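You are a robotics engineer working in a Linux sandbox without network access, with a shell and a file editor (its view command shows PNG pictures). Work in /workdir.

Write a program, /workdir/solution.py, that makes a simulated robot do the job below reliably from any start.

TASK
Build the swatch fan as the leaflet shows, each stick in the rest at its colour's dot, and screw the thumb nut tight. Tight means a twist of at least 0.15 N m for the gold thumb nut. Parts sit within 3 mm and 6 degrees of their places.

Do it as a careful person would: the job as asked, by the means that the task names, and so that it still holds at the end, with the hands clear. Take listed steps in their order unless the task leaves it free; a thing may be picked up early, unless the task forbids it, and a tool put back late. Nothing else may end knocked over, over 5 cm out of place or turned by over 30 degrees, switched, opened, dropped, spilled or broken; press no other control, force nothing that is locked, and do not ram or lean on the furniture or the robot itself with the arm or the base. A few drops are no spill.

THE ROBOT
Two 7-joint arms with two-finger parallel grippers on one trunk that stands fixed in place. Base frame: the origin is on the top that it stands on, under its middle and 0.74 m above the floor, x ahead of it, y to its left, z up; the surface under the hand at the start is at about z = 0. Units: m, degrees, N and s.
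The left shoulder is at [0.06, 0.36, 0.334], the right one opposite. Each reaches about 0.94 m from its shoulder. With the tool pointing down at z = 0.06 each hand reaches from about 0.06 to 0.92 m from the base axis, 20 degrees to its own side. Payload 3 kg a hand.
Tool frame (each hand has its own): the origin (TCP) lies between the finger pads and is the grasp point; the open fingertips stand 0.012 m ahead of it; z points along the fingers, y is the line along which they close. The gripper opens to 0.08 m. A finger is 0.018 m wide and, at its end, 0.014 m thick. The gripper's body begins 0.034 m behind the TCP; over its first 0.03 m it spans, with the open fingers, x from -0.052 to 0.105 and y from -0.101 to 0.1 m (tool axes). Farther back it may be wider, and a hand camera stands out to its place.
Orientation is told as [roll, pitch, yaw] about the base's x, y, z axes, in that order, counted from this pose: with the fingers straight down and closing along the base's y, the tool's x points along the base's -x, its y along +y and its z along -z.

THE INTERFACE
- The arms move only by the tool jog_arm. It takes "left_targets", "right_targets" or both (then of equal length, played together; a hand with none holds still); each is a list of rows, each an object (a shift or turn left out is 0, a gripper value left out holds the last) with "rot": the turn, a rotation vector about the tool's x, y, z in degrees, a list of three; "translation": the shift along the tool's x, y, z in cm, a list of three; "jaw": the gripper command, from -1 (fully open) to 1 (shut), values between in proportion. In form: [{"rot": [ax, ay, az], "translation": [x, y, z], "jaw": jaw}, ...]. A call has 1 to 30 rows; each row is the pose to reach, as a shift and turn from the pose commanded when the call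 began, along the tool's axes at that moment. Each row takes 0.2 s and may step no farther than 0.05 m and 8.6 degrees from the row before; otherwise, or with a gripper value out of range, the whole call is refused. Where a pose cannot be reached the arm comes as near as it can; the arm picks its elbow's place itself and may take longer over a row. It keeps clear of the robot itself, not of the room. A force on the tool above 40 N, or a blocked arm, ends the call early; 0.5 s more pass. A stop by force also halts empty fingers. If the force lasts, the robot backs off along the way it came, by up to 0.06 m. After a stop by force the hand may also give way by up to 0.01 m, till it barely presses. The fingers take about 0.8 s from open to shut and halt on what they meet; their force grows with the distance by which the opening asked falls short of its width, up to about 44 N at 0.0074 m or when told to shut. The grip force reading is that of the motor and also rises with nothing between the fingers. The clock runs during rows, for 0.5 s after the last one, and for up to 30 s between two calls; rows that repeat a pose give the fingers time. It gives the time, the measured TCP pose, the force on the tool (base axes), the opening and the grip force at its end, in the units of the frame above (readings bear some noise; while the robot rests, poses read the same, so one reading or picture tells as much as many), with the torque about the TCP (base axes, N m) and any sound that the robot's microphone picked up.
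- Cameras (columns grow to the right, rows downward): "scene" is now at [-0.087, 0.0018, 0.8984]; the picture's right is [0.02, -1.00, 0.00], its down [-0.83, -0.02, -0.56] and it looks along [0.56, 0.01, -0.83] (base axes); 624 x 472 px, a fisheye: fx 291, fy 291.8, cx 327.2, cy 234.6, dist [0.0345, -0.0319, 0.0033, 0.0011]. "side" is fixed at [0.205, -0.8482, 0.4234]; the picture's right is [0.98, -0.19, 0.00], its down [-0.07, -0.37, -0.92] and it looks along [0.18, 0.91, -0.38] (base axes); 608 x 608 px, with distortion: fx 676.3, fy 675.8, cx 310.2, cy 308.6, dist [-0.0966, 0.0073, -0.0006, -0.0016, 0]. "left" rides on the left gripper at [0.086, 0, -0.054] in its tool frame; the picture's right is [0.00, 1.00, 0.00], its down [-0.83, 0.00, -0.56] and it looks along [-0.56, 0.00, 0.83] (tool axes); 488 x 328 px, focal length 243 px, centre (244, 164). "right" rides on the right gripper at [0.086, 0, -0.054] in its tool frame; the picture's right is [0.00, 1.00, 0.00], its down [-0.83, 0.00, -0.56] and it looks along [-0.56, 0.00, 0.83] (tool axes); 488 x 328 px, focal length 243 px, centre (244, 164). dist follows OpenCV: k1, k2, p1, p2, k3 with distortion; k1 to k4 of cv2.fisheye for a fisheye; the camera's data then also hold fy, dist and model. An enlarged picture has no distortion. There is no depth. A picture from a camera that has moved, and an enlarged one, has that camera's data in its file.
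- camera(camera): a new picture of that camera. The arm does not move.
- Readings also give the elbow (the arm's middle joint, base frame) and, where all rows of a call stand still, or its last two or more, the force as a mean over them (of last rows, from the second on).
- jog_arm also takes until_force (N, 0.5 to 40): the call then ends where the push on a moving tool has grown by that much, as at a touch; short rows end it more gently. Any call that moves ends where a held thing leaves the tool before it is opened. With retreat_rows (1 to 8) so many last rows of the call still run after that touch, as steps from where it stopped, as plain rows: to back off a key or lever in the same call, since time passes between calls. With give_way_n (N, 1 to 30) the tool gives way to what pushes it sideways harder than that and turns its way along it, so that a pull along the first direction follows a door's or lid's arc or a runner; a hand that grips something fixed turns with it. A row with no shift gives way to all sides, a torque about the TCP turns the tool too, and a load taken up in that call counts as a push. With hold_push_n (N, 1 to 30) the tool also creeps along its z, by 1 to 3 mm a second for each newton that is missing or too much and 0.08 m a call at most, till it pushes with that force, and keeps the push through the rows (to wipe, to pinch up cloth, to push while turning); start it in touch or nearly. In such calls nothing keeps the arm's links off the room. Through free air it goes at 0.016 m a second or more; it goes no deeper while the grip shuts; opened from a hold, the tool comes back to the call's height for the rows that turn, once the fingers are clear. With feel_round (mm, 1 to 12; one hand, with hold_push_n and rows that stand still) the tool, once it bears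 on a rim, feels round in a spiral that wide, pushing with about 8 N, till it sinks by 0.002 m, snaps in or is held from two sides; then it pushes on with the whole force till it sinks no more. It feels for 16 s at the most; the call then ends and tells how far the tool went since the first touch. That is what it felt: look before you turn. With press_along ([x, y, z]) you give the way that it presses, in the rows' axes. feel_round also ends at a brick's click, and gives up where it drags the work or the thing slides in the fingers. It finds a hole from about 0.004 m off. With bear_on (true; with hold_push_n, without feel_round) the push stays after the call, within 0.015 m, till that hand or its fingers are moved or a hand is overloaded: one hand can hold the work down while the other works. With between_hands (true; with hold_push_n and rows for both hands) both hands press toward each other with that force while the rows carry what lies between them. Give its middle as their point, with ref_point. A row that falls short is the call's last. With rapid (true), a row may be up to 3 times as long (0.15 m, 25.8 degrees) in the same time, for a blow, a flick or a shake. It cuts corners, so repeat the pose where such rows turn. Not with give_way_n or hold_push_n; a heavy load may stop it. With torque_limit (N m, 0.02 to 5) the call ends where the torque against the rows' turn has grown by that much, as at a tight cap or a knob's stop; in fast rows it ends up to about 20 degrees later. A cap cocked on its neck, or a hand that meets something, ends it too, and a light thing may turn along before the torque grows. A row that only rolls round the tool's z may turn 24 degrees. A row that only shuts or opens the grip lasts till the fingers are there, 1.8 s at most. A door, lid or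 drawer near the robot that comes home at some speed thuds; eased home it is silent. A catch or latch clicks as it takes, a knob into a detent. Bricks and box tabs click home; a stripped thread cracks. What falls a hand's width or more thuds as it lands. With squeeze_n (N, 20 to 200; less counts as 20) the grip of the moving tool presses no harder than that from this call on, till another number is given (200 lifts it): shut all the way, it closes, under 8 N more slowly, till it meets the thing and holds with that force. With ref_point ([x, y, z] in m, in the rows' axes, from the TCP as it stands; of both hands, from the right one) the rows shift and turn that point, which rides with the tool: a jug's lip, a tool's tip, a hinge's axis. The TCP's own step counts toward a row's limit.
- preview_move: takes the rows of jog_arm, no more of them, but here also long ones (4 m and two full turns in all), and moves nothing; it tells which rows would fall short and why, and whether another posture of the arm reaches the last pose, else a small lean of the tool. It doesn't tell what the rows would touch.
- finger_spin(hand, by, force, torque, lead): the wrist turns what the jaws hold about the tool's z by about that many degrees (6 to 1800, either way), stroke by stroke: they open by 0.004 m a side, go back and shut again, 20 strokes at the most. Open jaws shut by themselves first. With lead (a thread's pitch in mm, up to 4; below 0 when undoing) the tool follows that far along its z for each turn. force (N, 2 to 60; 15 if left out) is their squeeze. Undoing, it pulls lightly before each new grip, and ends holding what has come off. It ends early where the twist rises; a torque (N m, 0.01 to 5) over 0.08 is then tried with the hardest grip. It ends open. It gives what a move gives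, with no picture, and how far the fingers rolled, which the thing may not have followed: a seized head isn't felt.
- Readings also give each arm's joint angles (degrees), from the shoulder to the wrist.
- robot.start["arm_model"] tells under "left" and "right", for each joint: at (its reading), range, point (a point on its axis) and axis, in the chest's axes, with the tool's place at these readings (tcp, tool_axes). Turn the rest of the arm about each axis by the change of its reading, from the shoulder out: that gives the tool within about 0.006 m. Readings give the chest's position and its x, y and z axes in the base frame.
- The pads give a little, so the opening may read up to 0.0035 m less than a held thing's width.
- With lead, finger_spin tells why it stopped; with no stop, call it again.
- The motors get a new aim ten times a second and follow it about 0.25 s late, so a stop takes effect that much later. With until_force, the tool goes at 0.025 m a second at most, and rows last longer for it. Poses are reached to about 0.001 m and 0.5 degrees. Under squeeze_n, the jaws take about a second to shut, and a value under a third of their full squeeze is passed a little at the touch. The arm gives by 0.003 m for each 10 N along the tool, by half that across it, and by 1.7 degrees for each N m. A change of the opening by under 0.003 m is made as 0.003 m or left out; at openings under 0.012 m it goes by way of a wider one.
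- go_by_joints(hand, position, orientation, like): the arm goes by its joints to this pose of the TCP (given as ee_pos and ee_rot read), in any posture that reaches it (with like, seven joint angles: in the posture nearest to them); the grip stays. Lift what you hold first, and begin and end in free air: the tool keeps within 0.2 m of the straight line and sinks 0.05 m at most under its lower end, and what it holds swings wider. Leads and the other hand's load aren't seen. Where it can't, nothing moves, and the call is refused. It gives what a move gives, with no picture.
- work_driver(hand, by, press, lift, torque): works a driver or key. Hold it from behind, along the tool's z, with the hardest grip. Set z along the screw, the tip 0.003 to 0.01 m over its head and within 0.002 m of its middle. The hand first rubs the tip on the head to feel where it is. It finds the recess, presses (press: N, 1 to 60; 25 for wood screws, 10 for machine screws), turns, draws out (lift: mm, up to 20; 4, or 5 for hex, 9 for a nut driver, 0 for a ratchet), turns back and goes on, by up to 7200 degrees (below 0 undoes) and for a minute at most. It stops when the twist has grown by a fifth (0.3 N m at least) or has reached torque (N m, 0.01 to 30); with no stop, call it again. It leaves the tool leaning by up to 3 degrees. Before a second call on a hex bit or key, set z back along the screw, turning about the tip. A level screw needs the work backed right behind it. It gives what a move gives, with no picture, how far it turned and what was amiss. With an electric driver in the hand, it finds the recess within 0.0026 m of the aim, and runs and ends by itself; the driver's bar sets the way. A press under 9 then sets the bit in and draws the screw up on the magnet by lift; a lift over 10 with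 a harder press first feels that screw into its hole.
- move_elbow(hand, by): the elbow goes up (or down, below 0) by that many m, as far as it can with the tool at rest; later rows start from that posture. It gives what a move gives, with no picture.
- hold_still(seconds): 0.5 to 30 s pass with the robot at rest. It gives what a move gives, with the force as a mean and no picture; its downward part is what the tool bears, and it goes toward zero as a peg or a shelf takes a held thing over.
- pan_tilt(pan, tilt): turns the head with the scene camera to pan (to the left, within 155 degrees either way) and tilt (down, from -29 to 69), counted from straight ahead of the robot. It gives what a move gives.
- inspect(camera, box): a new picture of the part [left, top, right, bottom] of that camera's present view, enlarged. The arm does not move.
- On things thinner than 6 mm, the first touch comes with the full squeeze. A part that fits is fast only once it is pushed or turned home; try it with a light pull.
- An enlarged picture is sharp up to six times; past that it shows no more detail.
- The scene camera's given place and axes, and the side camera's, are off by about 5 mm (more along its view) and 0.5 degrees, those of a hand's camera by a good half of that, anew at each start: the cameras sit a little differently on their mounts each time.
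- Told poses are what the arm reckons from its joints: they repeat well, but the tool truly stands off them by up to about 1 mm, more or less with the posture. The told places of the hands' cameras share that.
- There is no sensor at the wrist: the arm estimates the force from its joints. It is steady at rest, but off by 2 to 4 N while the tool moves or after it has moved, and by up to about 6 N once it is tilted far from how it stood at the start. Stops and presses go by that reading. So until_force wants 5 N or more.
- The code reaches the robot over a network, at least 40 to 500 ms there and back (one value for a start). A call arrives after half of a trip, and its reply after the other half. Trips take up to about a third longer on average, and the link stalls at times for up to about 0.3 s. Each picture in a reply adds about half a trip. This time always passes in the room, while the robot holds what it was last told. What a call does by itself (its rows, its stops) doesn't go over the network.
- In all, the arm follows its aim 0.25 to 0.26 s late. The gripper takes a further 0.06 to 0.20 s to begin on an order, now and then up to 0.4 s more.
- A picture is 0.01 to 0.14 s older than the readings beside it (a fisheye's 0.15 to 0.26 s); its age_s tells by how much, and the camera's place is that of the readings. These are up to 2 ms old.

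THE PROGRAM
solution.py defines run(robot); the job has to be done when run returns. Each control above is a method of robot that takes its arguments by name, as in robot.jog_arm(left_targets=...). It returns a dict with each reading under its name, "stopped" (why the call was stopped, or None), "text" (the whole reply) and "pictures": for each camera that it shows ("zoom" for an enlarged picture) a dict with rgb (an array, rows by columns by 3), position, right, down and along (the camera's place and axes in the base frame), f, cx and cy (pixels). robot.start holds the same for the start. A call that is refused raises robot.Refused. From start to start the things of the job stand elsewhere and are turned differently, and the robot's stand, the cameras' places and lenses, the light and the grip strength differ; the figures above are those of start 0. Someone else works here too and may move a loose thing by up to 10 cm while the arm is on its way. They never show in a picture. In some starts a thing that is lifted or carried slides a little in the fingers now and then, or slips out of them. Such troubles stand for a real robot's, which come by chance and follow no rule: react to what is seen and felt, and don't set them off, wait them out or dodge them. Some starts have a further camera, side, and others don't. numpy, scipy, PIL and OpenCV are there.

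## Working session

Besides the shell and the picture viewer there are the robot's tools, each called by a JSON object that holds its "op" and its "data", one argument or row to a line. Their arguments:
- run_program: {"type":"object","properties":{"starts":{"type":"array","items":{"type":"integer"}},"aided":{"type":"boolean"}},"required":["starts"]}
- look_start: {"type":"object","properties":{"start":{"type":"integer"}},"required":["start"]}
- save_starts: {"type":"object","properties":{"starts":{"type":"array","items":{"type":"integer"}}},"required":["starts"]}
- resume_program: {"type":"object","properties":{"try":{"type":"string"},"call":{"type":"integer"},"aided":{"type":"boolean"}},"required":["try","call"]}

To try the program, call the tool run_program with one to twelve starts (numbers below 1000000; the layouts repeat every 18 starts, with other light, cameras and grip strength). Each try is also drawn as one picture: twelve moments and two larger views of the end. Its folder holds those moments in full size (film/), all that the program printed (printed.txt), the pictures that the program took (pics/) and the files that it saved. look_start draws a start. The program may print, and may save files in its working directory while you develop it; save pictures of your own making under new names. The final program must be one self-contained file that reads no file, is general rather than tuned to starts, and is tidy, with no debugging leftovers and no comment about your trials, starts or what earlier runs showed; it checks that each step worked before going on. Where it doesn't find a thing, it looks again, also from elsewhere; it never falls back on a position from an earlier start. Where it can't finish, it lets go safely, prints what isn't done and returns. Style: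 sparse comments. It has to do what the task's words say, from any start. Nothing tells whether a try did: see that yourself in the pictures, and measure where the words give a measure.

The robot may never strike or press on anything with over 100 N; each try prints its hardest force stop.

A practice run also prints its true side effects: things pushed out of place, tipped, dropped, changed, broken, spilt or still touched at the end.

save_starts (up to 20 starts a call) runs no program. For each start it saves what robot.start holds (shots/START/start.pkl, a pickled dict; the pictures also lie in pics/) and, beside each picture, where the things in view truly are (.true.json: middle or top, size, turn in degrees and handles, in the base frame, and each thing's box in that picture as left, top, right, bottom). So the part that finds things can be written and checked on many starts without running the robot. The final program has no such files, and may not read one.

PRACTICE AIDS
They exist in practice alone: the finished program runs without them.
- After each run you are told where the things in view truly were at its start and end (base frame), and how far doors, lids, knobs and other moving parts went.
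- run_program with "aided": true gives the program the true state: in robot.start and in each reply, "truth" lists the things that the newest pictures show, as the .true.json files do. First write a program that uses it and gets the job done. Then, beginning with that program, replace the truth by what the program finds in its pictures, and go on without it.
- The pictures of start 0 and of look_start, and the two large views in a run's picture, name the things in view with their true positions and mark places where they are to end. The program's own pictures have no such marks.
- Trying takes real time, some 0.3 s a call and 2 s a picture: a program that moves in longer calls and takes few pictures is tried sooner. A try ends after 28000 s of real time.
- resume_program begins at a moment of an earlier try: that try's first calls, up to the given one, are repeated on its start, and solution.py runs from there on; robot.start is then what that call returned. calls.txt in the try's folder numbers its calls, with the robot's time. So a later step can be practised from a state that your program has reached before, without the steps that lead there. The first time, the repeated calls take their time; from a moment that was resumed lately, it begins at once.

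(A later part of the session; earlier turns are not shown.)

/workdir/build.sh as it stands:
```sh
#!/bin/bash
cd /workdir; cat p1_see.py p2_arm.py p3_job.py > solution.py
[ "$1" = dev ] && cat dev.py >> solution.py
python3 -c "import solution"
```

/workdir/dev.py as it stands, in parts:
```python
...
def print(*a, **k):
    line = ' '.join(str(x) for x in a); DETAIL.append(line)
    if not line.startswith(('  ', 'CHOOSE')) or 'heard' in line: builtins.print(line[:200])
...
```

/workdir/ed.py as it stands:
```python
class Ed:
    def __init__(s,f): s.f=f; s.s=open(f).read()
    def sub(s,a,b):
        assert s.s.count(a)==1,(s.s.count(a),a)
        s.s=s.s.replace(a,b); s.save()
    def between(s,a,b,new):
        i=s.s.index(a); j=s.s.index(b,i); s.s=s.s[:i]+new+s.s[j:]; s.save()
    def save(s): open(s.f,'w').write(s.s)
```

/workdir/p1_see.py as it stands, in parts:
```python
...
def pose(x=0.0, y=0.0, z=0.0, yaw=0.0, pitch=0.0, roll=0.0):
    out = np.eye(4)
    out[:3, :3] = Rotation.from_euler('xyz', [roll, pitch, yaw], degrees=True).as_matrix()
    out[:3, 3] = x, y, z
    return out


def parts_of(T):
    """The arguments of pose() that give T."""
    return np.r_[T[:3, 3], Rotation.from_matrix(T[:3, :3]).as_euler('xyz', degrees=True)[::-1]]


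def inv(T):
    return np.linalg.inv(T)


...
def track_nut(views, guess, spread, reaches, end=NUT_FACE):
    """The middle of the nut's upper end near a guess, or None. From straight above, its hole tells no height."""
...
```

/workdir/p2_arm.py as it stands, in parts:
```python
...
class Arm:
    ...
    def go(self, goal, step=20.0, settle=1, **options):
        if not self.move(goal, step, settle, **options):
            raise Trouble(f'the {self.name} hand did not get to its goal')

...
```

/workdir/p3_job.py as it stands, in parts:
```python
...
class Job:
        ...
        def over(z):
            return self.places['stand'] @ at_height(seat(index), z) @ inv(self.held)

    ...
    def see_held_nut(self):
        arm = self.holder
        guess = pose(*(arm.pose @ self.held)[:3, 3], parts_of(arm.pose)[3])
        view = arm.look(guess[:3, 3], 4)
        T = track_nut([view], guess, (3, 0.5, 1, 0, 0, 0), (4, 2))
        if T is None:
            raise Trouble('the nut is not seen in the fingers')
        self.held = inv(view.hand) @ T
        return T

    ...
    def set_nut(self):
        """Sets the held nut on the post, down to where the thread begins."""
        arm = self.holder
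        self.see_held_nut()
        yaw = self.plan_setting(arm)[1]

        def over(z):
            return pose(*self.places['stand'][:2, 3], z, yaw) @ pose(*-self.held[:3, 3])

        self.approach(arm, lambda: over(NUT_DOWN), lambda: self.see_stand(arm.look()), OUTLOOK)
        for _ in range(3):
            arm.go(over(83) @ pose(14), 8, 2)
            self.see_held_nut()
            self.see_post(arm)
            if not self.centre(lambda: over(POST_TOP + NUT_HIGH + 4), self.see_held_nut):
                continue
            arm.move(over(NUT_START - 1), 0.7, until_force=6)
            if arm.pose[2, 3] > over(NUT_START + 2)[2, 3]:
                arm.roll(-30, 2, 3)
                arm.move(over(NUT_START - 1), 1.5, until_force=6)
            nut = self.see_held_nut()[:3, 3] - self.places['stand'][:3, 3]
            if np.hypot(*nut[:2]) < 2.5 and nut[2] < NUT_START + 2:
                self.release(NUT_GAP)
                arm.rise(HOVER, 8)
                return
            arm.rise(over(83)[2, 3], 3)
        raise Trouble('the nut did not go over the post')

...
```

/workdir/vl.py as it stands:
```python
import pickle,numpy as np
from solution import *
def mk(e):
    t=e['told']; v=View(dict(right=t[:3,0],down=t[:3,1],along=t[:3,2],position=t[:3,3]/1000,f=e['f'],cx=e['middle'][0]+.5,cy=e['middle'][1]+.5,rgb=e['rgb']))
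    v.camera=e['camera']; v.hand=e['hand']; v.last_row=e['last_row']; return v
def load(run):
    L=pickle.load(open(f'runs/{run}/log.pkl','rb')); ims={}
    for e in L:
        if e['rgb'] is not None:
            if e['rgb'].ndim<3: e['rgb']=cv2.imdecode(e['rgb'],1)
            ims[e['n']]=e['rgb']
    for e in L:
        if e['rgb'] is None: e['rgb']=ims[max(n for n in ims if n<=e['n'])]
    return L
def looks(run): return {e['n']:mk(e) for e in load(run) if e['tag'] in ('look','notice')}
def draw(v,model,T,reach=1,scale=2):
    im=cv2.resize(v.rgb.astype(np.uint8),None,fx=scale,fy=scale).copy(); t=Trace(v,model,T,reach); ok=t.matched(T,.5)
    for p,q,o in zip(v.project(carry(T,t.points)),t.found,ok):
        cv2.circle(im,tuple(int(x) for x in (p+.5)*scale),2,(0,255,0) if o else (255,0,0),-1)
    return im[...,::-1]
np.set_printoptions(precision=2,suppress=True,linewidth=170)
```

View /workdir/a.png

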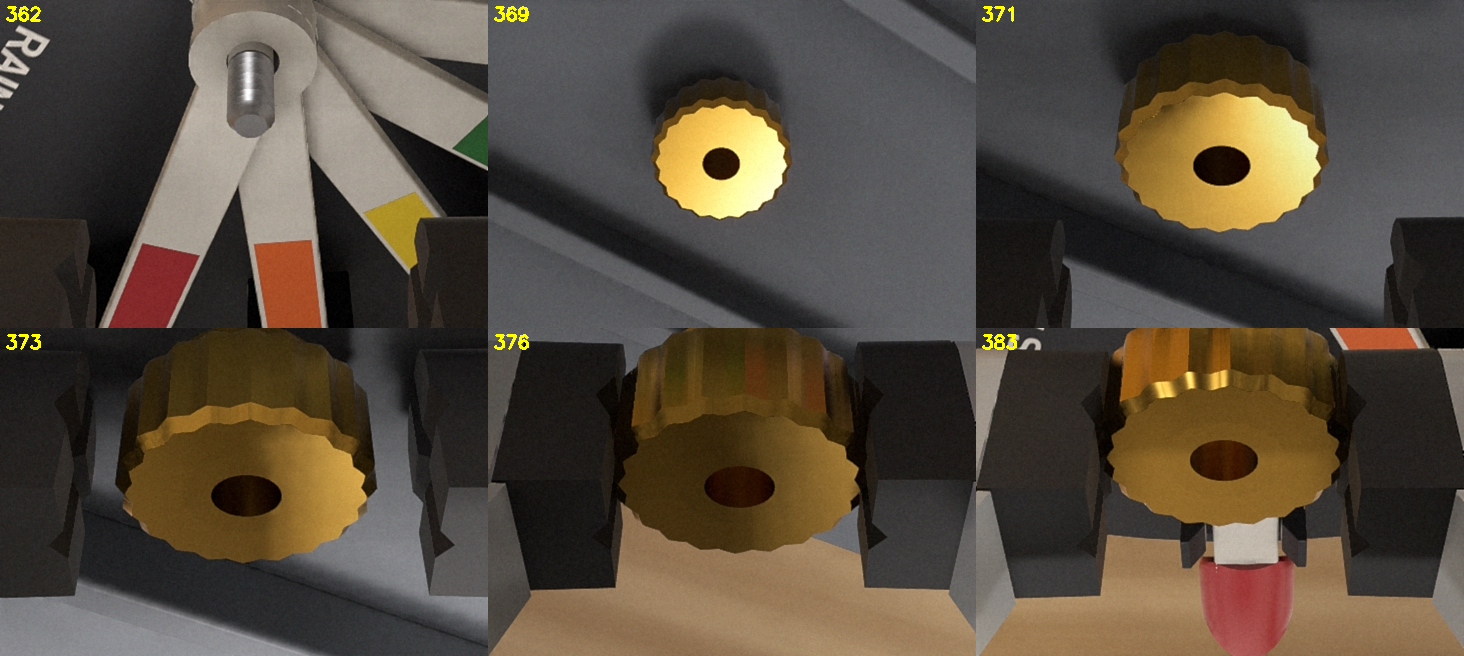

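```bash
cd /workdir && cat > an56.py <<'EOF'
from vl import *
V=looks('051_start135')
for n in (376,383):
    v=V[n]; g=v.hand@pose(-1.95,.53,.6); g=pose(*g[:3,3],parts_of(v.hand)[3])
    for sp,re in (((3,.5,1,0,0,0),(4,2)),((3,.5,3,0,0,0),(6,4,2)),((3,.5,3,0,8,0),(6,4,2)),((3,.5,3,0,8,0),(9,6,4,2))):
        T=track_nut([v],g,sp,re); print(n,sp,re,None if T is None else parts_of(inv(v.hand)@T))
    for dz in (-2,-4,-6):
      for p in (0,8):
        T=track_nut([v],g@pose(z=dz),(3,.5,1,0,p,0),(4,2)); print(n,dz,p,None if T is None else parts_of(inv(v.hand)@T))
EOF
python3 an56.py; grep -ah "has slid\|not seen in the fingers" runs/0[2-5]*/printed.txt | sort | uniq -c
```

```text
376 (3, 0.5, 1, 0, 0, 0) (4, 2) [-1.97  0.53  0.61 -0.    0.15 -0.22]
376 (3, 0.5, 3, 0, 0, 0) (6, 4, 2) [-2.02  0.53  0.64 -0.    0.15 -0.22]
376 (3, 0.5, 3, 0, 8, 0) (6, 4, 2) [-1.63  0.53  0.39  0.   -0.3  -0.22]
376 (3, 0.5, 3, 0, 8, 0) (9, 6, 4, 2) [-1.63  0.53  0.39  0.   -0.3  -0.22]
376 -2 0 [-1.91  0.53  0.58 -0.    0.15 -0.22]
376 -2 8 [-1.26  0.53  0.15  0.   -0.54 -0.22]
376 -4 0 None
376 -4 8 None
376 -6 0 None
376 -6 8 None
383 (3, 0.5, 1, 0, 0, 0) (4, 2) None
383 (3, 0.5, 3, 0, 0, 0) (6, 4, 2) [-1.36  0.55 -3.46  0.    0.11  0.14]
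383 (3, 0.5, 3, 0, 8, 0) (6, 4, 2) [-1.4   0.55 -3.43  0.    0.21  0.14]
383 (3, 0.5, 3, 0, 8, 0) (9, 6, 4, 2) [-1.4   0.55 -3.43  0.    0.21  0.14]
383 -2 0 [-1.38  0.55 -3.44  0.    0.11  0.14]
383 -2 8 [-1.53  0.55 -3.34  0.    0.31  0.14]
383 -4 0 [-1.31  0.55 -3.49  0.    0.11  0.14]
383 -4 8 [-1.23  0.55 -3.54  0.    0.1   0.14]
383 -6 0 [-1.24  0.55 -3.54  0.    0.11  0.14]
383 -6 8 [-0.98  0.55 -3.72 -0.   -0.07  0.14]
     15 nut: the nut is not seen in the fingers
      2 red stick: the stick is not seen in the fingers
```

```bash
cd /workdir && python3 - <<'EOF'
from ed import Ed
e=Ed('p3_job.py')
e.sub('''        T = track_nut([view], guess, (3, 0.5, 1, 0, 0, 0), (4, 2))
        if T is None:
''','''        T = track_nut([view], guess, (3, 0.5, 1, 0, 0, 0), (4, 2))
        if T is None:
            T = track_nut([view], guess @ pose(z=-4), (3, 0.5, 3, 0, 0, 0), (6, 4, 2))
        if T is None:
''')
e.sub('''            arm.go(over(83) @ pose(14), 8, 2)
''','''            arm.go(over(83) @ pose(14), 8, 2, squeeze_n=25)
''')
EOF
./build.sh; for d in runs/04[03]* runs/047* runs/051*; do grep -ah "^   held [0-9]" $d/detail.txt | sed 's/\[//; s/\].*//' | awk -v d=$(basename $d) '{x=$3;z=$5;l=$7; if(NR>1 && $2-n<12 && ((z-pz)>1.5||(pz-z)>1.5||(l-pl)>2.5||(pl-l)>2.5||(x-px)>1.5||(px-x)>1.5)) print d,$2,"x",px,x,"z",pz,z,"lean",pl,l; px=x;pz=z;pl=l;n=$2}'; done | head -30
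```

```text
040_start108 68 x 70.59 70.65 z 6.32 8.53 lean 29.85 30.96
040_start110 184 x 70.55 70.48 z 6.48 8.87 lean 22.12 22.94
040_start111 253 x 70.15 70.35 z 6.22 8.01 lean 21.89 22.87
043_start123 370 x 70.99 71.12 z 6.58 8.55 lean 29.6 30.62
043_start125 120 x 69.93 69.9 z 4.32 6.84 lean -0.45 0.3
051_start129 84 x 70.39 70.4 z 6.41 8.67 lean 11.51 11.9
051_start129 206 x 69.96 70.04 z 4.18 6.55 lean -0.06 0.52
051_start129 282 x 70.43 70.58 z 6.96 9.25 lean 21.55 22.56
051_start130 253 x 70.51 70.71 z 6.16 8.56 lean 29.61 31.08
```

```bash
cd /workdir && for f in p1_see p2_arm p3_job; do cp $f.py ${f%%_*}_v51.bak; done; cp solution.py solution_v51.bak; ./build.sh dev && cat drops.py >> solution.py && python3 -c "import solution"
```

```text
(no output)
```

{"op": "run_program", "data": {
  "starts": [140,141,142,143,144,145,146,147]
}}

```text
start 140: the program ran to its end; ended at 1844 s after 882 calls; force stops 0; side effects: none; picture: runs/052_start140/film.png
truly, at the start (base frame, m): swatch stand middle [0.274, -0.047, 0.028], turned -98.0 degrees; purple display stick middle [0.249, 0.21, 0.019], turned -98.0 degrees; blue display stick middle [0.241, -0.292, 0.019], turned -86.0 degrees; teal display stick middle [0.245, -0.334, 0.019], turned -86.0 degrees; green display stick middle [0.261, 0.293, 0.019], turned -98.0 degrees; yellow display stick middle [0.243, 0.168, 0.019], turned -98.0 degrees; orange display stick middle [0.238, -0.25, 0.019], turned -86.0 degrees; red display stick middle [0.255, 0.251, 0.019], turned -98.0 degrees; gold thumb nut middle [0.244, -0.376, 0.015], turned 94.0 degrees; swatch fan leaflet middle [0.54, -0.098, 0.133], turned -80.0 degrees; parts board middle [0.244, -0.313, 0.009],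 turned -86.0 degrees
truly, at the end (base frame, m): swatch stand middle [0.274, -0.046, 0.028], turned -98.0 degrees; purple display stick middle [0.244, 0.016, 0.026], turned -22.0 degrees; blue display stick middle [0.266, 0.002, 0.029], turned -47.0 degrees; teal display stick middle [0.278, -0.02, 0.032], turned -72.0 degrees; green display stick middle [0.281, -0.046, 0.035], turned -97.0 degrees; yellow display stick middle [0.272, -0.072, 0.038], turned -123.0 degrees; orange display stick middle [0.254, -0.089, 0.041], turned -147.0 degrees; red display stick middle [0.229, -0.098, 0.044], turned -173.0 degrees; gold thumb nut middle [0.29, -0.068, 0.025], turned -24.0 degrees; swatch fan leaflet middle [0.54, -0.098, 0.133], turned -80.0 degrees; purple towel middle [0.318, 0.464, 0.023], its own corners [[0.24, 0.528, 0.003], [0.312, 0.411, 0.002], [0.429, 0.407, 0.003], [0.284, 0.546, 0.011]], 25% lying open
TEST DROP purple call 36 0.92 [217. -21. 111.  61.]
purple stick: let go for the test
turned over 104
put back 111
TEST DROP blue call 162 0.51 [ 208. -189.  111.   21.]
blue stick: let go for the test
put back 194
put back 220
     TEXT left joints allow a turn about the tool's z of: [310.0, -70.0] | heard: thud
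TEST DROP teal call 273 0.67 [ 219. -154.  109.   12.]
teal stick: let go for the test
put back 319
TEST DROP green call 366 0.38 [221. 182. 111.  -8.]
green stick: let go for the test
put back 397
     TEXT right joints allow a turn about the tool's z of: [30.0, -290.0] | heard: thud
TEST DROP yellow call 445 0.62 [216.  45. 110. -25.]
yellow stick: let go for the test
put back 474
TEST DROP orange call 523 0.98 [219. -44. 111. -57.]
orange stick: let go for the test
put back 552
TEST DROP red call 598 0.61 [224.  95. 108. -55.]
red stick: let go for the test
put back 635
nut: the left arm did not get to its goal
nut: the left arm did not get to its goal
nut: the left arm did not get to its goal
nut: the left arm did not get to its goal
nut: the left arm did not get to its goal
nut: the left arm did not get to its goal
nut: the left arm did not get to its goal
nut: the left arm did not get to its goal
nut: the left arm did not get to its goal
nut: the left arm did not get to its goal
nut: the left arm did not get to its goal
nut: the left arm did not get to its goal
nut: the nut is not where it was
put back 843
TEST DROP nut call 876 0.98 [222. -43. 114.  -0.]
nut: let go for the test
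Not done: the nut is not in place, nor what comes after it.
END t 1844.1 calls 882

start 141: the program ran to its end; ended at 1774 s after 976 calls; force stops 0; side effects: none; picture: runs/052_start141/film.png
truly, at the start (base frame, m): swatch stand middle [0.271, 0.003, 0.028], turned -92.0 degrees; purple display stick middle [0.26, 0.259, 0.019], turned -84.0 degrees; blue display stick middle [0.267, -0.243, 0.019], turned -91.0 degrees; teal display stick middle [0.266, -0.285, 0.019], turned -91.0 degrees; green display stick middle [0.251, 0.343, 0.019], turned -84.0 degrees; yellow display stick middle [0.264, 0.218, 0.019], turned -84.0 degrees; orange display stick middle [0.268, -0.201, 0.019], turned -91.0 degrees; red display stick middle [0.255, 0.301, 0.019], turned -84.0 degrees; gold thumb nut middle [0.261, -0.327, 0.015], turned 89.0 degrees; swatch fan leaflet middle [0.548, 0.003, 0.133], turned -85.0 degrees; parts board middle [0.267, -0.264, 0.009], turned -91.0 degrees; parts board middle [0.258, 0.28, 0.009], turned -84.0 degrees
truly, at the end (base frame, m): swatch stand middle [0.271, 0.005, 0.028], turned -92.0 degrees; purple display stick middle [0.235, 0.063, 0.026], turned -17.0 degrees; blue display stick middle [0.258, 0.051, 0.029], turned -42.0 degrees; teal display stick middle [0.272, 0.03, 0.032], turned -67.0 degrees; green display stick middle [0.278, 0.005, 0.035], turned -92.0 degrees; yellow display stick middle [0.272, -0.02, 0.038], turned -117.0 degrees; orange display stick middle [0.255, -0.04, 0.041], turned -142.0 degrees; red display stick middle [0.231, -0.052, 0.044], turned -168.0 degrees; gold thumb nut middle [0.218, 0.007, 0.052], turned -11.0 degrees; purple towel middle [0.318, 0.514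, 0.023], its own corners [[0.24, 0.578, 0.003], [0.312, 0.461, 0.002], [0.429, 0.457, 0.003], [0.284, 0.596, 0.011]], 25% lying open; swatch fan leaflet middle [0.548, 0.003, 0.133], turned -85.0 degrees
TEST DROP purple call 39 0.97 [218.  12. 111.  71.]
purple stick: let go for the test
put back 85
TEST DROP blue call 133 0.67 [218. -92. 110.  31.]
blue stick: let go for the test
put back 189
TEST DROP teal call 245 0.3 [ 213. -207.  111.    6.]
teal stick: let go for the test
turned over 318
put back 325
     TEXT right joints allow a turn about the tool's z of: [80.0, -290.0] | heard: thud
TEST DROP green call 375 0.23 [215. 282. 109.   5.]
green stick: let go for the test
put back 417
TEST DROP yellow call 464 0.76 [214.  58. 111. -19.]
yellow stick: let go for the test
put back 495
TEST DROP orange call 543 1.0 [218.   4. 111. -51.]
orange stick: let go for the test
put back 572
     TEXT left joints allow a turn about the tool's z of: [210.0, -110.0] | heard: thud
TEST DROP red call 617 0.37 [203. 214. 108. -25.]
red stick: let go for the test
put back 647
TEST DROP nut call 704 0.96 [221. -10. 115. 172.]
nut: let go for the test
turned over 764
put back 772
     TEXT right joints allow a turn about the tool's z of: [70.0, -280.0] | heard: thud
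TEST DROP nut call 800 0.23 [240. 245. 115.  -7.]
nut: let go for the test
put back 841
The fan is built and the nut is tight.
END t 1774.0 calls 976

start 142: the program ran to its end; ended at 2029 s after 1081 calls; force stops 0; side effects: none; picture: runs/052_start142/film.png
truly, at the start (base frame, m): swatch stand middle [0.247, -0.062, 0.028], turned 165.0 degrees; purple display stick middle [0.341, 0.201, 0.019], turned -81.0 degrees; blue display stick middle [0.306, -0.293, 0.019], turned -97.0 degrees; teal display stick middle [0.301, -0.334, 0.019], turned -97.0 degrees; green display stick middle [0.329, 0.284, 0.019], turned -81.0 degrees; yellow display stick middle [0.348, 0.16, 0.019], turned -81.0 degrees; orange display stick middle [0.312, -0.251, 0.019], turned -97.0 degrees; red display stick middle [0.335, 0.243, 0.019], turned -81.0 degrees; gold thumb nut middle [0.292, -0.375, 0.015], turned 83.0 degrees; swatch fan leaflet middle [0.55, -0.121, 0.133], turned -89.0 degrees; parts board middle [0.305, -0.314, 0.009], turned -97.0 degrees
truly, at the end (base frame, m): swatch stand middle [0.249, -0.063, 0.028], turned 166.0 degrees; purple display stick middle [0.314, -0.039, 0.026], turned -119.0 degrees; blue display stick middle [0.297, -0.059, 0.029], turned -144.0 degrees; teal display stick middle [0.274, -0.069, 0.032], turned -168.0 degrees; green display stick middle [0.247, -0.069, 0.035], turned 166.0 degrees; yellow display stick middle [0.224, -0.063, 0.038], turned 133.0 degrees; orange display stick middle [0.208, -0.038, 0.041], turned 116.0 degrees; red display stick middle [0.202, -0.012, 0.044], turned 91.0 degrees; gold thumb nut middle [0.262, -0.011, 0.052], turned -45.0 degrees; swatch fan leaflet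 middle [0.55, -0.121, 0.133], turned -89.0 degrees; purple towel middle [0.368, 0.464, 0.023], its own corners [[0.29, 0.528, 0.003], [0.362, 0.411, 0.002], [0.479, 0.407, 0.003], [0.334, 0.546, 0.011]], 25% lying open; parts board middle [0.305, -0.312, 0.009], turned -97.0 degrees; parts board middle [0.339, 0.222, 0.009], turned -81.0 degrees
     TEXT right joints allow a turn about the tool's z of: [60.0, -310.0] | heard: thud
TEST DROP purple call 37 0.49 [284.  98. 110. -11.]
purple stick: let go for the test
put back 90
     TEXT left joints allow a turn about the tool's z of: [260.0, -140.0] | heard: thud
TEST DROP blue call 141 0.82 [262. -63. 110. -46.]
blue stick: let go for the test
put back 172
TEST DROP teal call 221 0.26 [ 249. -253.  111.  -26.]
teal stick: let go for the test
put back 252
TEST DROP green call 312 0.23 [273. 233. 108. -17.]
green stick: let go for the test
put back 342
     TEXT left joints allow a turn about the tool's z of: [180.0, -150.0] | heard: thud
TEST DROP yellow call 404 0.7 [279.  68. 111. -88.]
yellow stick: let go for the test
turned over 465
put back 472
TEST DROP orange call 530 0.93 [ 265.  -17.  111. -144.]
orange stick: let go for the test
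put back 569
     TEXT right joints allow a turn about the tool's z of: [140.0, -260.0] | heard: thud
TEST DROP red call 628 0.25 [265. 137. 111.  53.]
red stick: let go for the test
put back 659
     TEXT left joints allow a turn about the tool's z of: [270.0, -40.0] | heard: thud
TEST DROP nut call 722 0.03 [ 291. -368.  114.    1.]
nut: let go for the test
put back 768
TEST DROP nut call 806 0.63 [ 288. -105.  116.  131.]
nut: let go for the test
nut: the nut lies too near another thing for this hold
turned over 896
put back 903
The fan is built and the nut is tight.
END t 2029.3 calls 1081

start 143: the program ran to its end; ended at 3248 s after 1589 calls; force stops 0; side effects: none; picture: runs/052_start143/film.png
truly, at the start (base frame, m): swatch stand middle [0.228, 0.006, 0.028], turned -155.0 degrees; purple display stick middle [0.318, 0.249, 0.019], turned -103.0 degrees; blue display stick middle [0.28, -0.235, 0.019], turned -88.0 degrees; teal display stick middle [0.281, -0.277, 0.019], turned -88.0 degrees; green display stick middle [0.336, 0.331, 0.019], turned -103.0 degrees; yellow display stick middle [0.309, 0.208, 0.019], turned -103.0 degrees; orange display stick middle [0.278, -0.193, 0.019], turned -88.0 degrees; red display stick middle [0.327, 0.29, 0.019], turned -103.0 degrees; gold thumb nut middle [0.279, -0.319, 0.015], turned 92.0 degrees; swatch fan leaflet middle [0.58, 0.063, 0.133], turned -81.0 degrees; parts board middle [0.281, -0.256, 0.009], turned -88.0 degrees
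truly, at the end (base frame, m): swatch stand middle [0.229, 0.006, 0.028], turned -156.0 degrees; purple display stick middle [0.265, 0.065, 0.026], turned -80.0 degrees; blue display stick middle [0.264, 0.039, 0.029], turned -105.0 degrees; teal display stick middle [0.252, 0.015, 0.032], turned -130.0 degrees; green display stick middle [0.231, 0.001, 0.035], turned -155.0 degrees; yellow display stick middle [0.206, -0.009, 0.044], turned 180.0 degrees; orange display stick middle [0.281, -0.277, 0.019], turned -88.0 degrees; red display stick middle [0.076, -0.042, 0.012], turned 117.0 degrees; gold thumb nut middle [0.301, 0.21, 0.015], turned 113.0 degrees; swatch fan leaflet middle [0.58, 0.063, 0.133], turned -81.0 degrees; purple towel middle [0.368, 0.514, 0.023], its own corners [[0.29, 0.578, 0.003], [0.362, 0.461, 0.002], [0.479, 0.457, 0.003], [0.333, 0.596, 0.011]], 25% lying open; parts board middle [0.323, 0.269, 0.009], turned -103.0 degrees; parts board middle [0.281, -0.256, 0.009], turned -87.0 degrees
     TEXT right joints allow a turn about the tool's z of: [80.0, -310.0] | heard: thud
TEST DROP purple call 36 0.36 [244. 193. 111.  -5.]
purple stick: let go for the test
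turned over 115
put back 121
put back 145
TEST DROP blue call 195 0.24 [ 221. -174.  111.   -2.]
blue stick: let go for the test
turned over 253
put back 260
     TEXT left joints allow a turn about the tool's z of: [290.0, -120.0] | heard: thud
TEST DROP teal call 321 0.62 [223. -82. 111. -24.]
teal stick: let go for the test
turned over 390
put back 397
     TEXT left joints allow a turn about the tool's z of: [210.0, -110.0] | heard: thud
TEST DROP green call 448 0.65 [275. 153. 108. -47.]
green stick: let go for the test
put back 479
TEST DROP yellow call 534 0.48 [242. 148. 108. -49.]
yellow stick: let go for the test
put back 565
TEST DROP orange call 615 0.8 [200.  20. 111. -92.]
orange stick: let go for the test
turned over 672
put back 679
TEST DROP red call 729 0.93 [ 228.   63.  111. -157.]
red stick: let go for the test
red stick: the red was not found
red stick: the red was not found
red stick: the fingertip did not land on the red stick
red stick: the fingertip did not land on the red stick
red stick: the fingertip did not land on the red stick
turned over 977
put back 983
     TEXT left joints allow a turn about the tool's z of: [280.0, -90.0] | heard: thud
TEST DROP nut call 1033 0.11 [ 273. -289.  114.   -4.]
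nut: let go for the test
put back 1080
TEST DROP nut call 1105 0.45 [251. -87. 115. -18.]
nut: let go for the test
nut: the nut lies too near another thing for this hold
put back 1169
orange stick: the fingers did not close on the orange
orange stick: the left arm did not get to its goal
put back 1241
orange stick: the post is not where it was
put back 1272
orange stick: the post is not where it was
put back 1297
orange stick: the post is not where it was
put back 1330
orange stick: the post is not where it was
put back 1362
orange stick: the post is not where it was
put back 1395
orange stick: the orange stick does not lie face up on the rails
put back 1427
orange stick: the post is not where it was
put back 1460
orange stick: the post is not where it was
put back 1492
orange stick: the post is not where it was
put back 1526
orange stick: the post is not where it was
put back 1560
orange stick: the post is not where it was
Not done: the orange stick is not in place, nor what comes after it.
put back 1585
END t 3247.6 calls 1589

start 144: the program ran to its end; ended at 1552 s after 687 calls; force stops 5, the hardest at 40 N; side effects: none; picture: runs/052_start144/film.png
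truly, at the start (base frame, m): swatch stand middle [0.297, -0.04, 0.028], turned -92.0 degrees; purple display stick middle [0.35, 0.212, 0.019], turned -103.0 degrees; blue display stick middle [0.299, -0.284, 0.019], turned -92.0 degrees; teal display stick middle [0.297, -0.326, 0.019], turned -92.0 degrees; green display stick middle [0.368, 0.294, 0.019], turned -103.0 degrees; yellow display stick middle [0.341, 0.171, 0.019], turned -103.0 degrees; orange display stick middle [0.301, -0.242, 0.019], turned -92.0 degrees; red display stick middle [0.359, 0.253, 0.019], turned -103.0 degrees; gold thumb nut middle [0.291, -0.368, 0.015], turned 88.0 degrees; swatch fan leaflet middle [0.537, -0.158, 0.133], turned -83.0 degrees; parts board middle [0.299, -0.305, 0.009], turned -92.0 degrees
truly, at the end (base frame, m): swatch stand middle [0.293, -0.045, 0.028], turned -92.0 degrees; purple display stick middle [0.258, 0.014, 0.026], turned -17.0 degrees; blue display stick middle [0.281, 0.001, 0.029], turned -42.0 degrees; teal display stick middle [0.295, -0.02, 0.032], turned -67.0 degrees; green display stick middle [0.309, -0.034, 0.016], turned -62.0 degrees; yellow display stick middle [0.341, 0.171, 0.019], turned -103.0 degrees; orange display stick middle [0.3, -0.241, 0.019], turned -92.0 degrees; red display stick middle [0.359, 0.253, 0.019], turned -103.0 degrees; gold thumb nut middle [0.291, -0.368, 0.015], turned 88.0 degrees; swatch fan leaflet middle [0.537, -0.158, 0.133], turned -83.0 degrees; purple towel middle [0.368, 0.464, 0.023], its own corners [[0.29, 0.528, 0.003], [0.362, 0.411, 0.002], [0.479, 0.407, 0.003], [0.334, 0.546, 0.011]], 25% lying open; parts board middle [0.355, 0.232, 0.009], turned -103.0 degrees; parts board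 middle [0.299, -0.305, 0.009], turned -92.0 degrees
     TEXT right joints allow a turn about the tool's z of: [120.0, -290.0] | heard: thud
TEST DROP purple call 36 0.43 [258. 110. 110.  24.]
purple stick: let go for the test
put back 81
     TEXT right joints allow a turn about the tool's z of: [110.0, -210.0] | heard: thud
TEST DROP blue call 129 0.15 [ 239. -253.  109.    5.]
blue stick: let go for the test
put back 160
     TEXT left joints allow a turn about the tool's z of: [310.0, -70.0] | heard: thud
TEST DROP teal call 208 0.23 [ 239. -271.  111.    4.]
teal stick: let go for the test
put back 247
TEST DROP green call 304 0.97 [250. -25. 111.  -2.]
green stick: let go for the test
green stick: the fingers have no room round the green stick
green stick: the fingers have no room round the green stick
green stick: the fingertip did not land on the green stick
green stick: the fingertip did not land on the green stick
green stick: the fingertip did not land on the green stick
green stick: the fingertip did not land on the green stick
green stick: the fingertip did not land on the green stick
green stick: the fingertip did not land on the green stick
green stick: the fingertip did not land on the green stick
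green stick: the fingertip did not land on the green stick
green stick: the fingertip did not land on the green stick
green stick: the fingers have no room round the green stick
green stick: the fingertip did not land on the green stick
Not done: the green stick is not in place, nor what comes after it.
END t 1551.5 calls 687

start 145: the program ran to its end; ended at 2147 s after 1122 calls; force stops 0; side effects: none; picture: runs/052_start145/film.png
truly, at the start (base frame, m): swatch stand middle [0.246, 0.078, 0.028], turned 4.0 degrees; purple display stick middle [0.303, 0.289, 0.019], turned -101.0 degrees; blue display stick middle [0.29, -0.189, 0.019], turned -87.0 degrees; teal display stick middle [0.293, -0.231, 0.019], turned -87.0 degrees; green display stick middle [0.319, 0.371, 0.019], turned -101.0 degrees; yellow display stick middle [0.295, 0.247, 0.019], turned -101.0 degrees; orange display stick middle [0.288, -0.147, 0.019], turned -87.0 degrees; red display stick middle [0.311, 0.33, 0.019], turned -101.0 degrees; gold thumb nut middle [0.291, -0.273, 0.015], turned 93.0 degrees; swatch fan leaflet middle [0.565, 0.079, 0.133], turned -89.0 degrees; parts board middle [0.292, -0.21, 0.009], turned -87.0 degrees; parts board middle [0.308, 0.309, 0.009], turned -101.0 degrees
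truly, at the end (base frame, m): swatch stand middle [0.248, 0.081, 0.028], turned -1.0 degrees; purple display stick middle [0.191, 0.044, 0.026], turned 74.0 degrees; blue display stick middle [0.203, 0.067, 0.029], turned 49.0 degrees; teal display stick middle [0.223, 0.082, 0.032], turned 24.0 degrees; green display stick middle [0.248, 0.087, 0.035], turned -1.0 degrees; yellow display stick middle [0.273, 0.081, 0.038], turned -26.0 degrees; orange display stick middle [0.293, 0.065, 0.041], turned -51.0 degrees; red display stick middle [0.305, 0.041, 0.044], turned -77.0 degrees; gold thumb nut middle [0.247, 0.028, 0.052], turned 108.0 degrees; swatch fan leaflet middle [0.565, 0.079, 0.133], turned -89.0 degrees; parts board middle [0.308, 0.309, 0.009], turned -101.0 degrees; purple towel middle [0.368, 0.564, 0.023], its own corners [[0.29, 0.628, 0.003], [0.362, 0.511, 0.002], [0.479, 0.507, 0.003], [0.334, 0.646, 0.011]], 25% lying open
TEST DROP purple call 39 0.5 [234. 111. 111.  79.]
purple stick: let go for the test
turned over 104
put back 110
put back 134
TEST DROP blue call 178 0.84 [267. -35. 105. 122.]
blue stick: let go for the test
put back 230
     TEXT right joints allow a turn about the tool's z of: [110.0, -210.0] | heard: thud
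TEST DROP teal call 286 0.24 [ 243. -199.  105.   32.]
teal stick: let go for the test
turned over 336
put back 342
put back 363
TEST DROP green call 410 0.22 [253. 318. 111.  11.]
green stick: let go for the test
turned over 462
put back 469
TEST DROP yellow call 522 0.48 [233. 141. 111.  28.]
yellow stick: let go for the test
yellow stick: the fingertip did not land on the yellow stick
put back 582
     TEXT left joints allow a turn about the tool's z of: [300.0, -30.0] | heard: thud
TEST DROP orange call 636 0.77 [241. -17. 111.  35.]
orange stick: let go for the test
put back 665
orange stick: the orange stick does not lie face up on the rails
put back 694
TEST DROP red call 746 0.23 [251. 279. 111.  -4.]
red stick: let go for the test
put back 777
     TEXT left joints allow a turn about the tool's z of: [270.0, -50.0] | heard: thud
TEST DROP nut call 832 0.85 [264. -25. 114.  -0.]
nut: let go for the test
turned over 892
put back 898
     TEXT left joints allow a turn about the tool's z of: [290.0, -80.0] | heard: thud
TEST DROP nut call 935 0.34 [277. -89. 114.  10.]
nut: let go for the test
put back 976
The fan is built and the nut is tight.
END t 2147.3 calls 1122

start 146: the program ran to its end; ended at 2311 s after 1120 calls; force stops 0; side effects: none; picture: runs/052_start146/film.png
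truly, at the start (base frame, m): swatch stand middle [0.237, -0.049, 0.028], turned 158.0 degrees; purple display stick middle [0.297, 0.199, 0.019], turned -90.0 degrees; blue display stick middle [0.309, -0.289, 0.019], turned -90.0 degrees; teal display stick middle [0.309, -0.331, 0.019], turned -90.0 degrees; green display stick middle [0.297, 0.283, 0.019], turned -90.0 degrees; yellow display stick middle [0.298, 0.157, 0.019], turned -90.0 degrees; orange display stick middle [0.309, -0.247, 0.019], turned -90.0 degrees; red display stick middle [0.297, 0.241, 0.019], turned -90.0 degrees; gold thumb nut middle [0.305, -0.373, 0.015], turned 90.0 degrees; swatch fan leaflet middle [0.53, 0.014, 0.133], turned -86.0 degrees; parts board middle [0.31, -0.31, 0.009], turned -90.0 degrees; parts board middle [0.298, 0.22, 0.009], turned -90.0 degrees
truly, at the end (base frame, m): swatch stand middle [0.237, -0.049, 0.028], turned 158.0 degrees; purple display stick middle [0.305, -0.036, 0.026], turned -127.0 degrees; blue display stick middle [0.285, -0.053, 0.029], turned -152.0 degrees; teal display stick middle [0.261, -0.059, 0.032], turned -177.0 degrees; green display stick middle [0.235, -0.055, 0.035], turned 158.0 degrees; yellow display stick middle [0.214, -0.041, 0.038], turned 133.0 degrees; orange display stick middle [0.201, -0.018, 0.041], turned 107.0 degrees; red display stick middle [0.199, 0.008, 0.044], turned 82.0 degrees; gold thumb nut middle [0.257, 0.0, 0.052], turned -17.0 degrees; purple towel middle [0.368, 0.464, 0.023], its own corners [[0.29, 0.528, 0.003], [0.362, 0.411, 0.002], [0.479, 0.407, 0.003], [0.334, 0.546, 0.011]], 25% lying open; parts board middle [0.31, -0.31, 0.009], turned -90.0 degrees; swatch fan leaflet middle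 [0.53, 0.014, 0.133], turned -86.0 degrees; parts board middle [0.298, 0.22, 0.009], turned -90.0 degrees
     TEXT right joints allow a turn about the tool's z of: [80.0, -320.0] | heard: thud
TEST DROP purple call 37 0.27 [244. 148. 111. -10.]
purple stick: let go for the test
turned over 105
put back 112
TEST DROP blue call 161 0.82 [256. -54. 111. -51.]
blue stick: let go for the test
put back 191
     TEXT left joints allow a turn about the tool's z of: [260.0, -140.0] | heard: thud
TEST DROP teal call 246 0.6 [ 252. -135.  111.  -53.]
teal stick: let go for the test
turned over 298
put back 305
     TEXT left joints allow a turn about the tool's z of: [210.0, -110.0] | heard: thud
TEST DROP green call 358 0.09 [239. 270. 107. -11.]
green stick: let go for the test
put back 409
     TEXT left joints allow a turn about the tool's z of: [230.0, -100.0] | heard: thud
TEST DROP yellow call 466 0.1 [235. 154. 108. -14.]
yellow stick: let go for the test
turned over 527
put back 534
TEST DROP orange call 584 0.84 [ 261.  -14.  111. -137.]
orange stick: let go for the test
orange stick: the fingertip did not land on the orange stick
put back 688
TEST DROP red call 740 0.04 [234. 226. 111.   7.]
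red stick: let go for the test
put back 771
TEST DROP nut call 828 0.22 [ 304. -319.  115.   19.]
nut: let go for the test
put back 869
TEST DROP nut call 906 0.04 [ 304. -239.  115.    6.]
nut: let go for the test
turned over 966
put back 973
The fan is built and the nut is tight.
END t 2310.4 calls 1120

start 147: the program ran to its end; ended at 2382 s after 1136 calls; force stops 0; side effects: none; picture: runs/052_start147/film.png
truly, at the start (base frame, m): swatch stand middle [0.316, -0.042, 0.028], turned -84.0 degrees; purple display stick middle [0.324, 0.211, 0.019], turned -93.0 degrees; blue display stick middle [0.285, -0.303, 0.019], turned -89.0 degrees; teal display stick middle [0.286, -0.345, 0.019], turned -89.0 degrees; green display stick middle [0.328, 0.295, 0.019], turned -93.0 degrees; yellow display stick middle [0.322, 0.169, 0.019], turned -93.0 degrees; orange display stick middle [0.285, -0.261, 0.019], turned -89.0 degrees; red display stick middle [0.326, 0.253, 0.019], turned -93.0 degrees; gold thumb nut middle [0.275, -0.381, 0.015], turned 102.0 degrees; swatch fan leaflet middle [0.562, -0.161, 0.133], turned -86.0 degrees; parts board middle [0.287, -0.324, 0.009], turned -89.0 degrees
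truly, at the end (base frame, m): swatch stand middle [0.315, -0.041, 0.028], turned -85.0 degrees; purple display stick middle [0.272, 0.013, 0.026], turned -10.0 degrees; blue display stick middle [0.296, 0.003, 0.029], turned -35.0 degrees; teal display stick middle [0.314, -0.016, 0.032], turned -61.0 degrees; green display stick middle [0.322, -0.04, 0.035], turned -85.0 degrees; yellow display stick middle [0.319, -0.066, 0.038], turned -110.0 degrees; orange display stick middle [0.304, -0.087, 0.041], turned -135.0 degrees; red display stick middle [0.282, -0.102, 0.044], turned -161.0 degrees; gold thumb nut middle [0.262, -0.046, 0.052], turned -167.0 degrees; swatch fan leaflet middle [0.562, -0.161, 0.133], turned -86.0 degrees; purple towel middle [0.368, 0.464, 0.023], its own corners [[0.29, 0.528, 0.003], [0.362, 0.411, 0.002], [0.479, 0.407, 0.003], [0.334, 0.546, 0.011]], 25% lying open; parts board middle [0.326, 0.232, 0.009], turned -93.0 degrees; parts board middle [0.287, -0.324, 0.009], turned -89.0 degrees
TEST DROP purple call 34 0.73 [258.  18. 111.  58.]
purple stick: let go for the test
put back 80
TEST DROP blue call 126 0.72 [ 250. -132.  108.   41.]
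blue stick: let go for the test
put back 170
put back 190
     TEXT left joints allow a turn about the tool's z of: [330.0, -40.0] | heard: thud
TEST DROP teal call 248 0.8 [ 261. -117.  111.   25.]
teal stick: let go for the test
teal stick: the fingers did not get round the teal stick
put back 293
put back 313
TEST DROP green call 368 0.85 [268.   8. 111.   4.]
green stick: let go for the test
turned over 424
put back 430
put back 450
     TEXT right joints allow a turn about the tool's z of: [90.0, -310.0] | heard: thud
TEST DROP yellow call 507 0.28 [263. 111. 111.  -7.]
yellow stick: let go for the test
put back 537
TEST DROP orange call 586 0.85 [258. -79. 110. -37.]
orange stick: let go for the test
     TEXT heard: thud | stopped (left hand): the held thing left the tool; the commanded pose is now the measured one
orange stick: the left arm did not get to its goal
orange stick: the fingers did not get round the orange stick
turned over 680
put back 687
     TEXT left joints allow a turn about the tool's z of: [220.0, -110.0] | heard: thud
TEST DROP red call 742 0.43 [277. 135. 109. -32.]
red stick: let go for the test
red stick: the fingers did not get round the red stick
put back 791
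     TEXT left joints allow a turn about the tool's z of: [150.0, -10.0] | heard: thud | stopped in row 9 (left hand): the held thing left the tool; the commanded pose is now the measured one
nut: the left arm did not get to its goal
nut: the nut lies too near another thing for this hold
put back 918
TEST DROP nut call 944 0.93 [270. -62. 113. 140.]
nut: let go for the test
put back 991
The fan is built and the nut is tight.
END t 2381.3 calls 1136
```

```bash
cd /workdir; sed -n '/CHOOSE nut /,$p' runs/052_start140/detail.txt | grep -v "twist\|  stand\|notice" | sed 's/go_by_joints REFUSED.*/REF/' | cut -c1-210 | head -64
```

```text
CHOOSE nut left 210/0 {'l150/0': 1.2, 'l180/0': 1.2, 'l210/0': 1.2, 'r-30.0/40': 8.6, 'r-30.0/48': 6.4, 'r-10.0/40': 7.6, 'r-10.0/48': 6.1, 'r10.0/40': 8.1, 'r10.0/48': 6.2}
  # 671 REF
  # 673 REF
  # SHORT 674 left [ 240. -382.  115. -150.    0.    0.] [ 221.64 -339.53  115.2  -138.3     0.6    -0.5 ] [ 31.3  77.6  75.2  79.3 -74.7  78.9 -30.9]
  # 675 REF
  # SHORT 676 left [ 192.24 -269.25  115.82 -120.72   13.23    1.99] [ 221.84 -339.43  115.3  -138.3     0.6    -0.3 ] [ 31.3  77.6  75.2  79.4 -74.8  78.8 -30.8]
nut: the left arm did not get to its goal
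CHOOSE nut left 180/0 {'l150/0': 1.2, 'l180/0': 1.2, 'l210/0': 1.2, 'r-30.0/40': 8.6, 'r-30.0/48': 6.4, 'r-10.0/40': 7.6, 'r-10.0/48': 6.1, 'r10.0/40': 8.1, 'r10.0/48': 6.2}
  # 683 REF
  # SHORT 684 left [ 240. -382.  115.  180.    0.    0.] [ 242.94 -377.63  119.4  -177.1     0.2     0.  ] [ 38.8  80.8  75.7  64.7 -75.6  81.3 -75.9]
  # 685 REF
  # SHORT 686 left [ 186.78 -324.95  151.35 -152.77   10.38   -0.97] [ 242.84 -377.63  119.4  -177.2     0.5     0.  ] [ 38.9  80.7  75.5  64.7 -75.7  81.3 -75.8]
  # 687 REF
  # SHORT 688 left [ 230.79 -230.7   177.93 -110.66   17.28    7.59] [ 242.84 -377.63  119.4  -177.2     0.5     0.  ] [ 38.9  80.7  75.5  64.7 -75.7  81.3 -75.8]
nut: the left arm did not get to its goal
CHOOSE nut left 150/0 {'l150/0': 1.2, 'l180/0': 1.2, 'l210/0': 1.2, 'r-30.0/40': 8.6, 'r-30.0/48': 6.4, 'r-10.0/40': 7.6, 'r-10.0/48': 6.1, 'r10.0/40': 8.1, 'r10.0/48': 6.2}
  # 694 REF
  # SHORT 695 left [ 240. -382.  115.  150.    0.    0.] [ 241.94 -377.23  119.7   153.      0.3    -0.3 ] [  39.    80.    74.6   64.9  -74.6   80.8 -105.7]
  # 696 REF
  # SHORT 697 left [ 189.72 -323.84  151.4  -174.98    9.34   -4.93] [ 242.34 -377.03  119.9   153.1     0.4    -0.2 ] [  38.9   79.9   74.6   65.   -74.6   80.7 -105.5]
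  # 698 REF
  # SHORT 699 left [ 233.93 -229.91  179.41 -125.64   18.48    2.9 ] [ 242.34 -377.03  119.9   153.1     0.4    -0.2 ] [  38.9   79.9   74.6   65.   -74.6   80.7 -105.5]
nut: the left arm did not get to its goal
CHOOSE nut left 210/0 {'l150/0': 1.2, 'l180/0': 1.2, 'l210/0': 1.2, 'r-30.0/40': 8.6, 'r-30.0/48': 6.4, 'r-10.0/40': 7.6, 'r-10.0/48': 6.1, 'r10.0/40': 8.1, 'r10.0/48': 6.2}
  # 705 REF
  # SHORT 706 left [ 240. -382.  115. -150.    0.    0.] [ 241.64 -377.83  118.8  -148.2     0.2    -0.1 ] [ 39.   81.2  76.1  64.3 -76.   81.8 -47. ]
  # 707 REF
  # SHORT 708 left [ 184.97 -325.89  151.64 -130.92   10.07    2.94] [ 242.14 -377.83  119.1  -148.1     0.2     0.  ] [ 38.9  81.1  76.1  64.4 -76.   81.7 -46.9]
  # 709 REF
  # SHORT 710 left [ 228.92 -231.66  177.88  -96.1    14.95   11.73] [ 242.04 -377.83  119.1  -148.1     0.2     0.  ] [ 38.9  81.1  76.1  64.4 -76.   81.7 -46.9]
nut: the left arm did not get to its goal
CHOOSE nut left 180/0 {'l150/0': 1.2, 'l180/0': 1.2, 'l210/0': 1.2, 'r-30.0/40': 8.6, 'r-30.0/48': 6.4, 'r-10.0/40': 7.6, 'r-10.0/48': 6.1, 'r10.0/40': 8.1, 'r10.0/48': 6.2}
  # 716 REF
  # SHORT 717 left [ 240. -382.  115.  180.    0.    0.] [ 241.54 -378.23  119.2  -177.5     0.3    -0.1 ] [ 39.   81.4  76.5  64.3 -76.5  82.  -76.2]
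  # 718 REF
  # SHORT 719 left [ 183.44 -326.37  152.05 -153.45   10.51   -0.98] [ 242.04 -378.23  119.5  -177.4     0.3    -0.1 ] [ 38.9  81.4  76.5  64.4 -76.5  81.9 -76. ]
  # 720 REF
  # SHORT 721 left [ 227.56 -231.92  177.58 -111.37   17.51    7.57] [ 241.94 -378.23  119.5  -177.4     0.3    -0.1 ] [ 38.9  81.4  76.5  64.4 -76.5  81.9 -76. ]
nut: the left arm did not get to its goal
CHOOSE nut left 150/0 {'l150/0': 1.2, 'l180/0': 1.2, 'l210/0': 1.2, 'r-30.0/40': 8.6, 'r-30.0/48': 6.4, 'r-10.0/40': 7.6, 'r-10.0/48': 6.1, 'r10.0/40': 8.1, 'r10.0/48': 6.2}
  # 727 REF
  # SHORT 728 left [ 240. -382.  115.  150.    0.    0.] [ 241.94 -376.93  120.1   153.3     0.1    -0.4 ] [  39.    80.3   75.1   64.7  -74.9   81.3 -105.5]
  # 729 REF
  # SHORT 730 left [ 188.09 -324.12  152.03 -174.99    9.32   -5.01] [ 242.24 -376.83  120.2   153.4     0.1    -0.3 ] [  38.9   80.3   75.1   64.8  -74.9   81.2 -105.4]
  # 731 REF
  # SHORT 732 left [ 232.19 -230.23  179.27 -125.79   18.59    2.82] [ 242.34 -376.83  120.2   153.4     0.1    -0.3 ] [  38.9   80.3   75.1   64.8  -74.9   81.2 -105.4]
nut: the left arm did not get to its goal
CHOOSE nut left 210/0 {'l150/0': 1.2, 'l180/0': 1.2, 'l210/0': 1.2, 'r-30.0/40': 8.6, 'r-30.0/48': 6.4, 'r-10.0/40': 7.6, 'r-10.0/48': 6.1, 'r10.0/40': 8.1, 'r10.0/48': 6.2}
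  # 738 REF
  # SHORT 739 left [ 240. -382.  115. -150.    0.    0.] [ 242.84 -376.93  119.7  -147.9     0.4    -0.1 ] [ 38.9  80.9  75.9  64.5 -75.8  81.8 -46.7]
  # 740 REF
  # SHORT 741 left [ 186.3  -324.92  152.04 -130.58   10.2     3.  ] [ 242.74 -376.93  119.7  -147.8     0.4    -0.1 ] [ 38.9  80.9  75.9  64.5 -75.8  81.8 -46.6]
  # 742 REF
  # SHORT 743 left [ 230.06 -230.8   178.31  -95.78   14.96   11.81] [ 242.74 -376.93  119.6  -147.8     0.4    -0.1 ] [ 38.9  80.9  75.9  64.5 -75.8  81.8 -46.6]
nut: the left arm did not get to its goal
CHOOSE nut left 180/0 {'l150/0': 1.2, 'l180/0': 1.2, 'l210/0': 1.2, 'r-30.0/40': 8.6, 'r-30.0/48': 6.4, 'r-10.0/40': 7.6, 'r-10.0/48': 6.1, 'r10.0/40': 8.1, 'r10.0/48': 6.2}
  # 749 REF
  # SHORT 750 left [ 240. -382.  115.  180.    0.    0.] [ 242.14 -377.63  119.1  -177.8     0.3    -0.1 ] [ 38.9  81.1  76.1  64.5 -76.2  81.7 -76.5]
  # 751 REF
  # SHORT 752 left [ 185.48 -325.65  151.7  -153.49   10.54   -0.99] [ 242.34 -377.63  119.4  -177.7     0.4    -0.1 ] [ 38.8  81.1  76.1  64.6 -76.2  81.7 -76.3]
  # 753 REF
  # SHORT 754 left [ 229.4  -231.26  177.78 -111.27   17.46    7.57] [ 242.34 -377.63  119.3  -177.7     0.4    -0.1 ] [ 38.8  81.1  76.1  64.6 -76.2  81.7 -76.3]
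nut: the left arm did not get to its goal
CHOOSE nut left 150/0 {'l150/0': 1.2, 'l180/0': 1.2, 'l210/0': 1.2, 'r-30.0/40': 8.6, 'r-30.0/48': 6.4, 'r-10.0/40': 7.6, 'r-10.0/48': 6.1, 'r10.0/40': 8.1, 'r10.0/48': 6.2}
```

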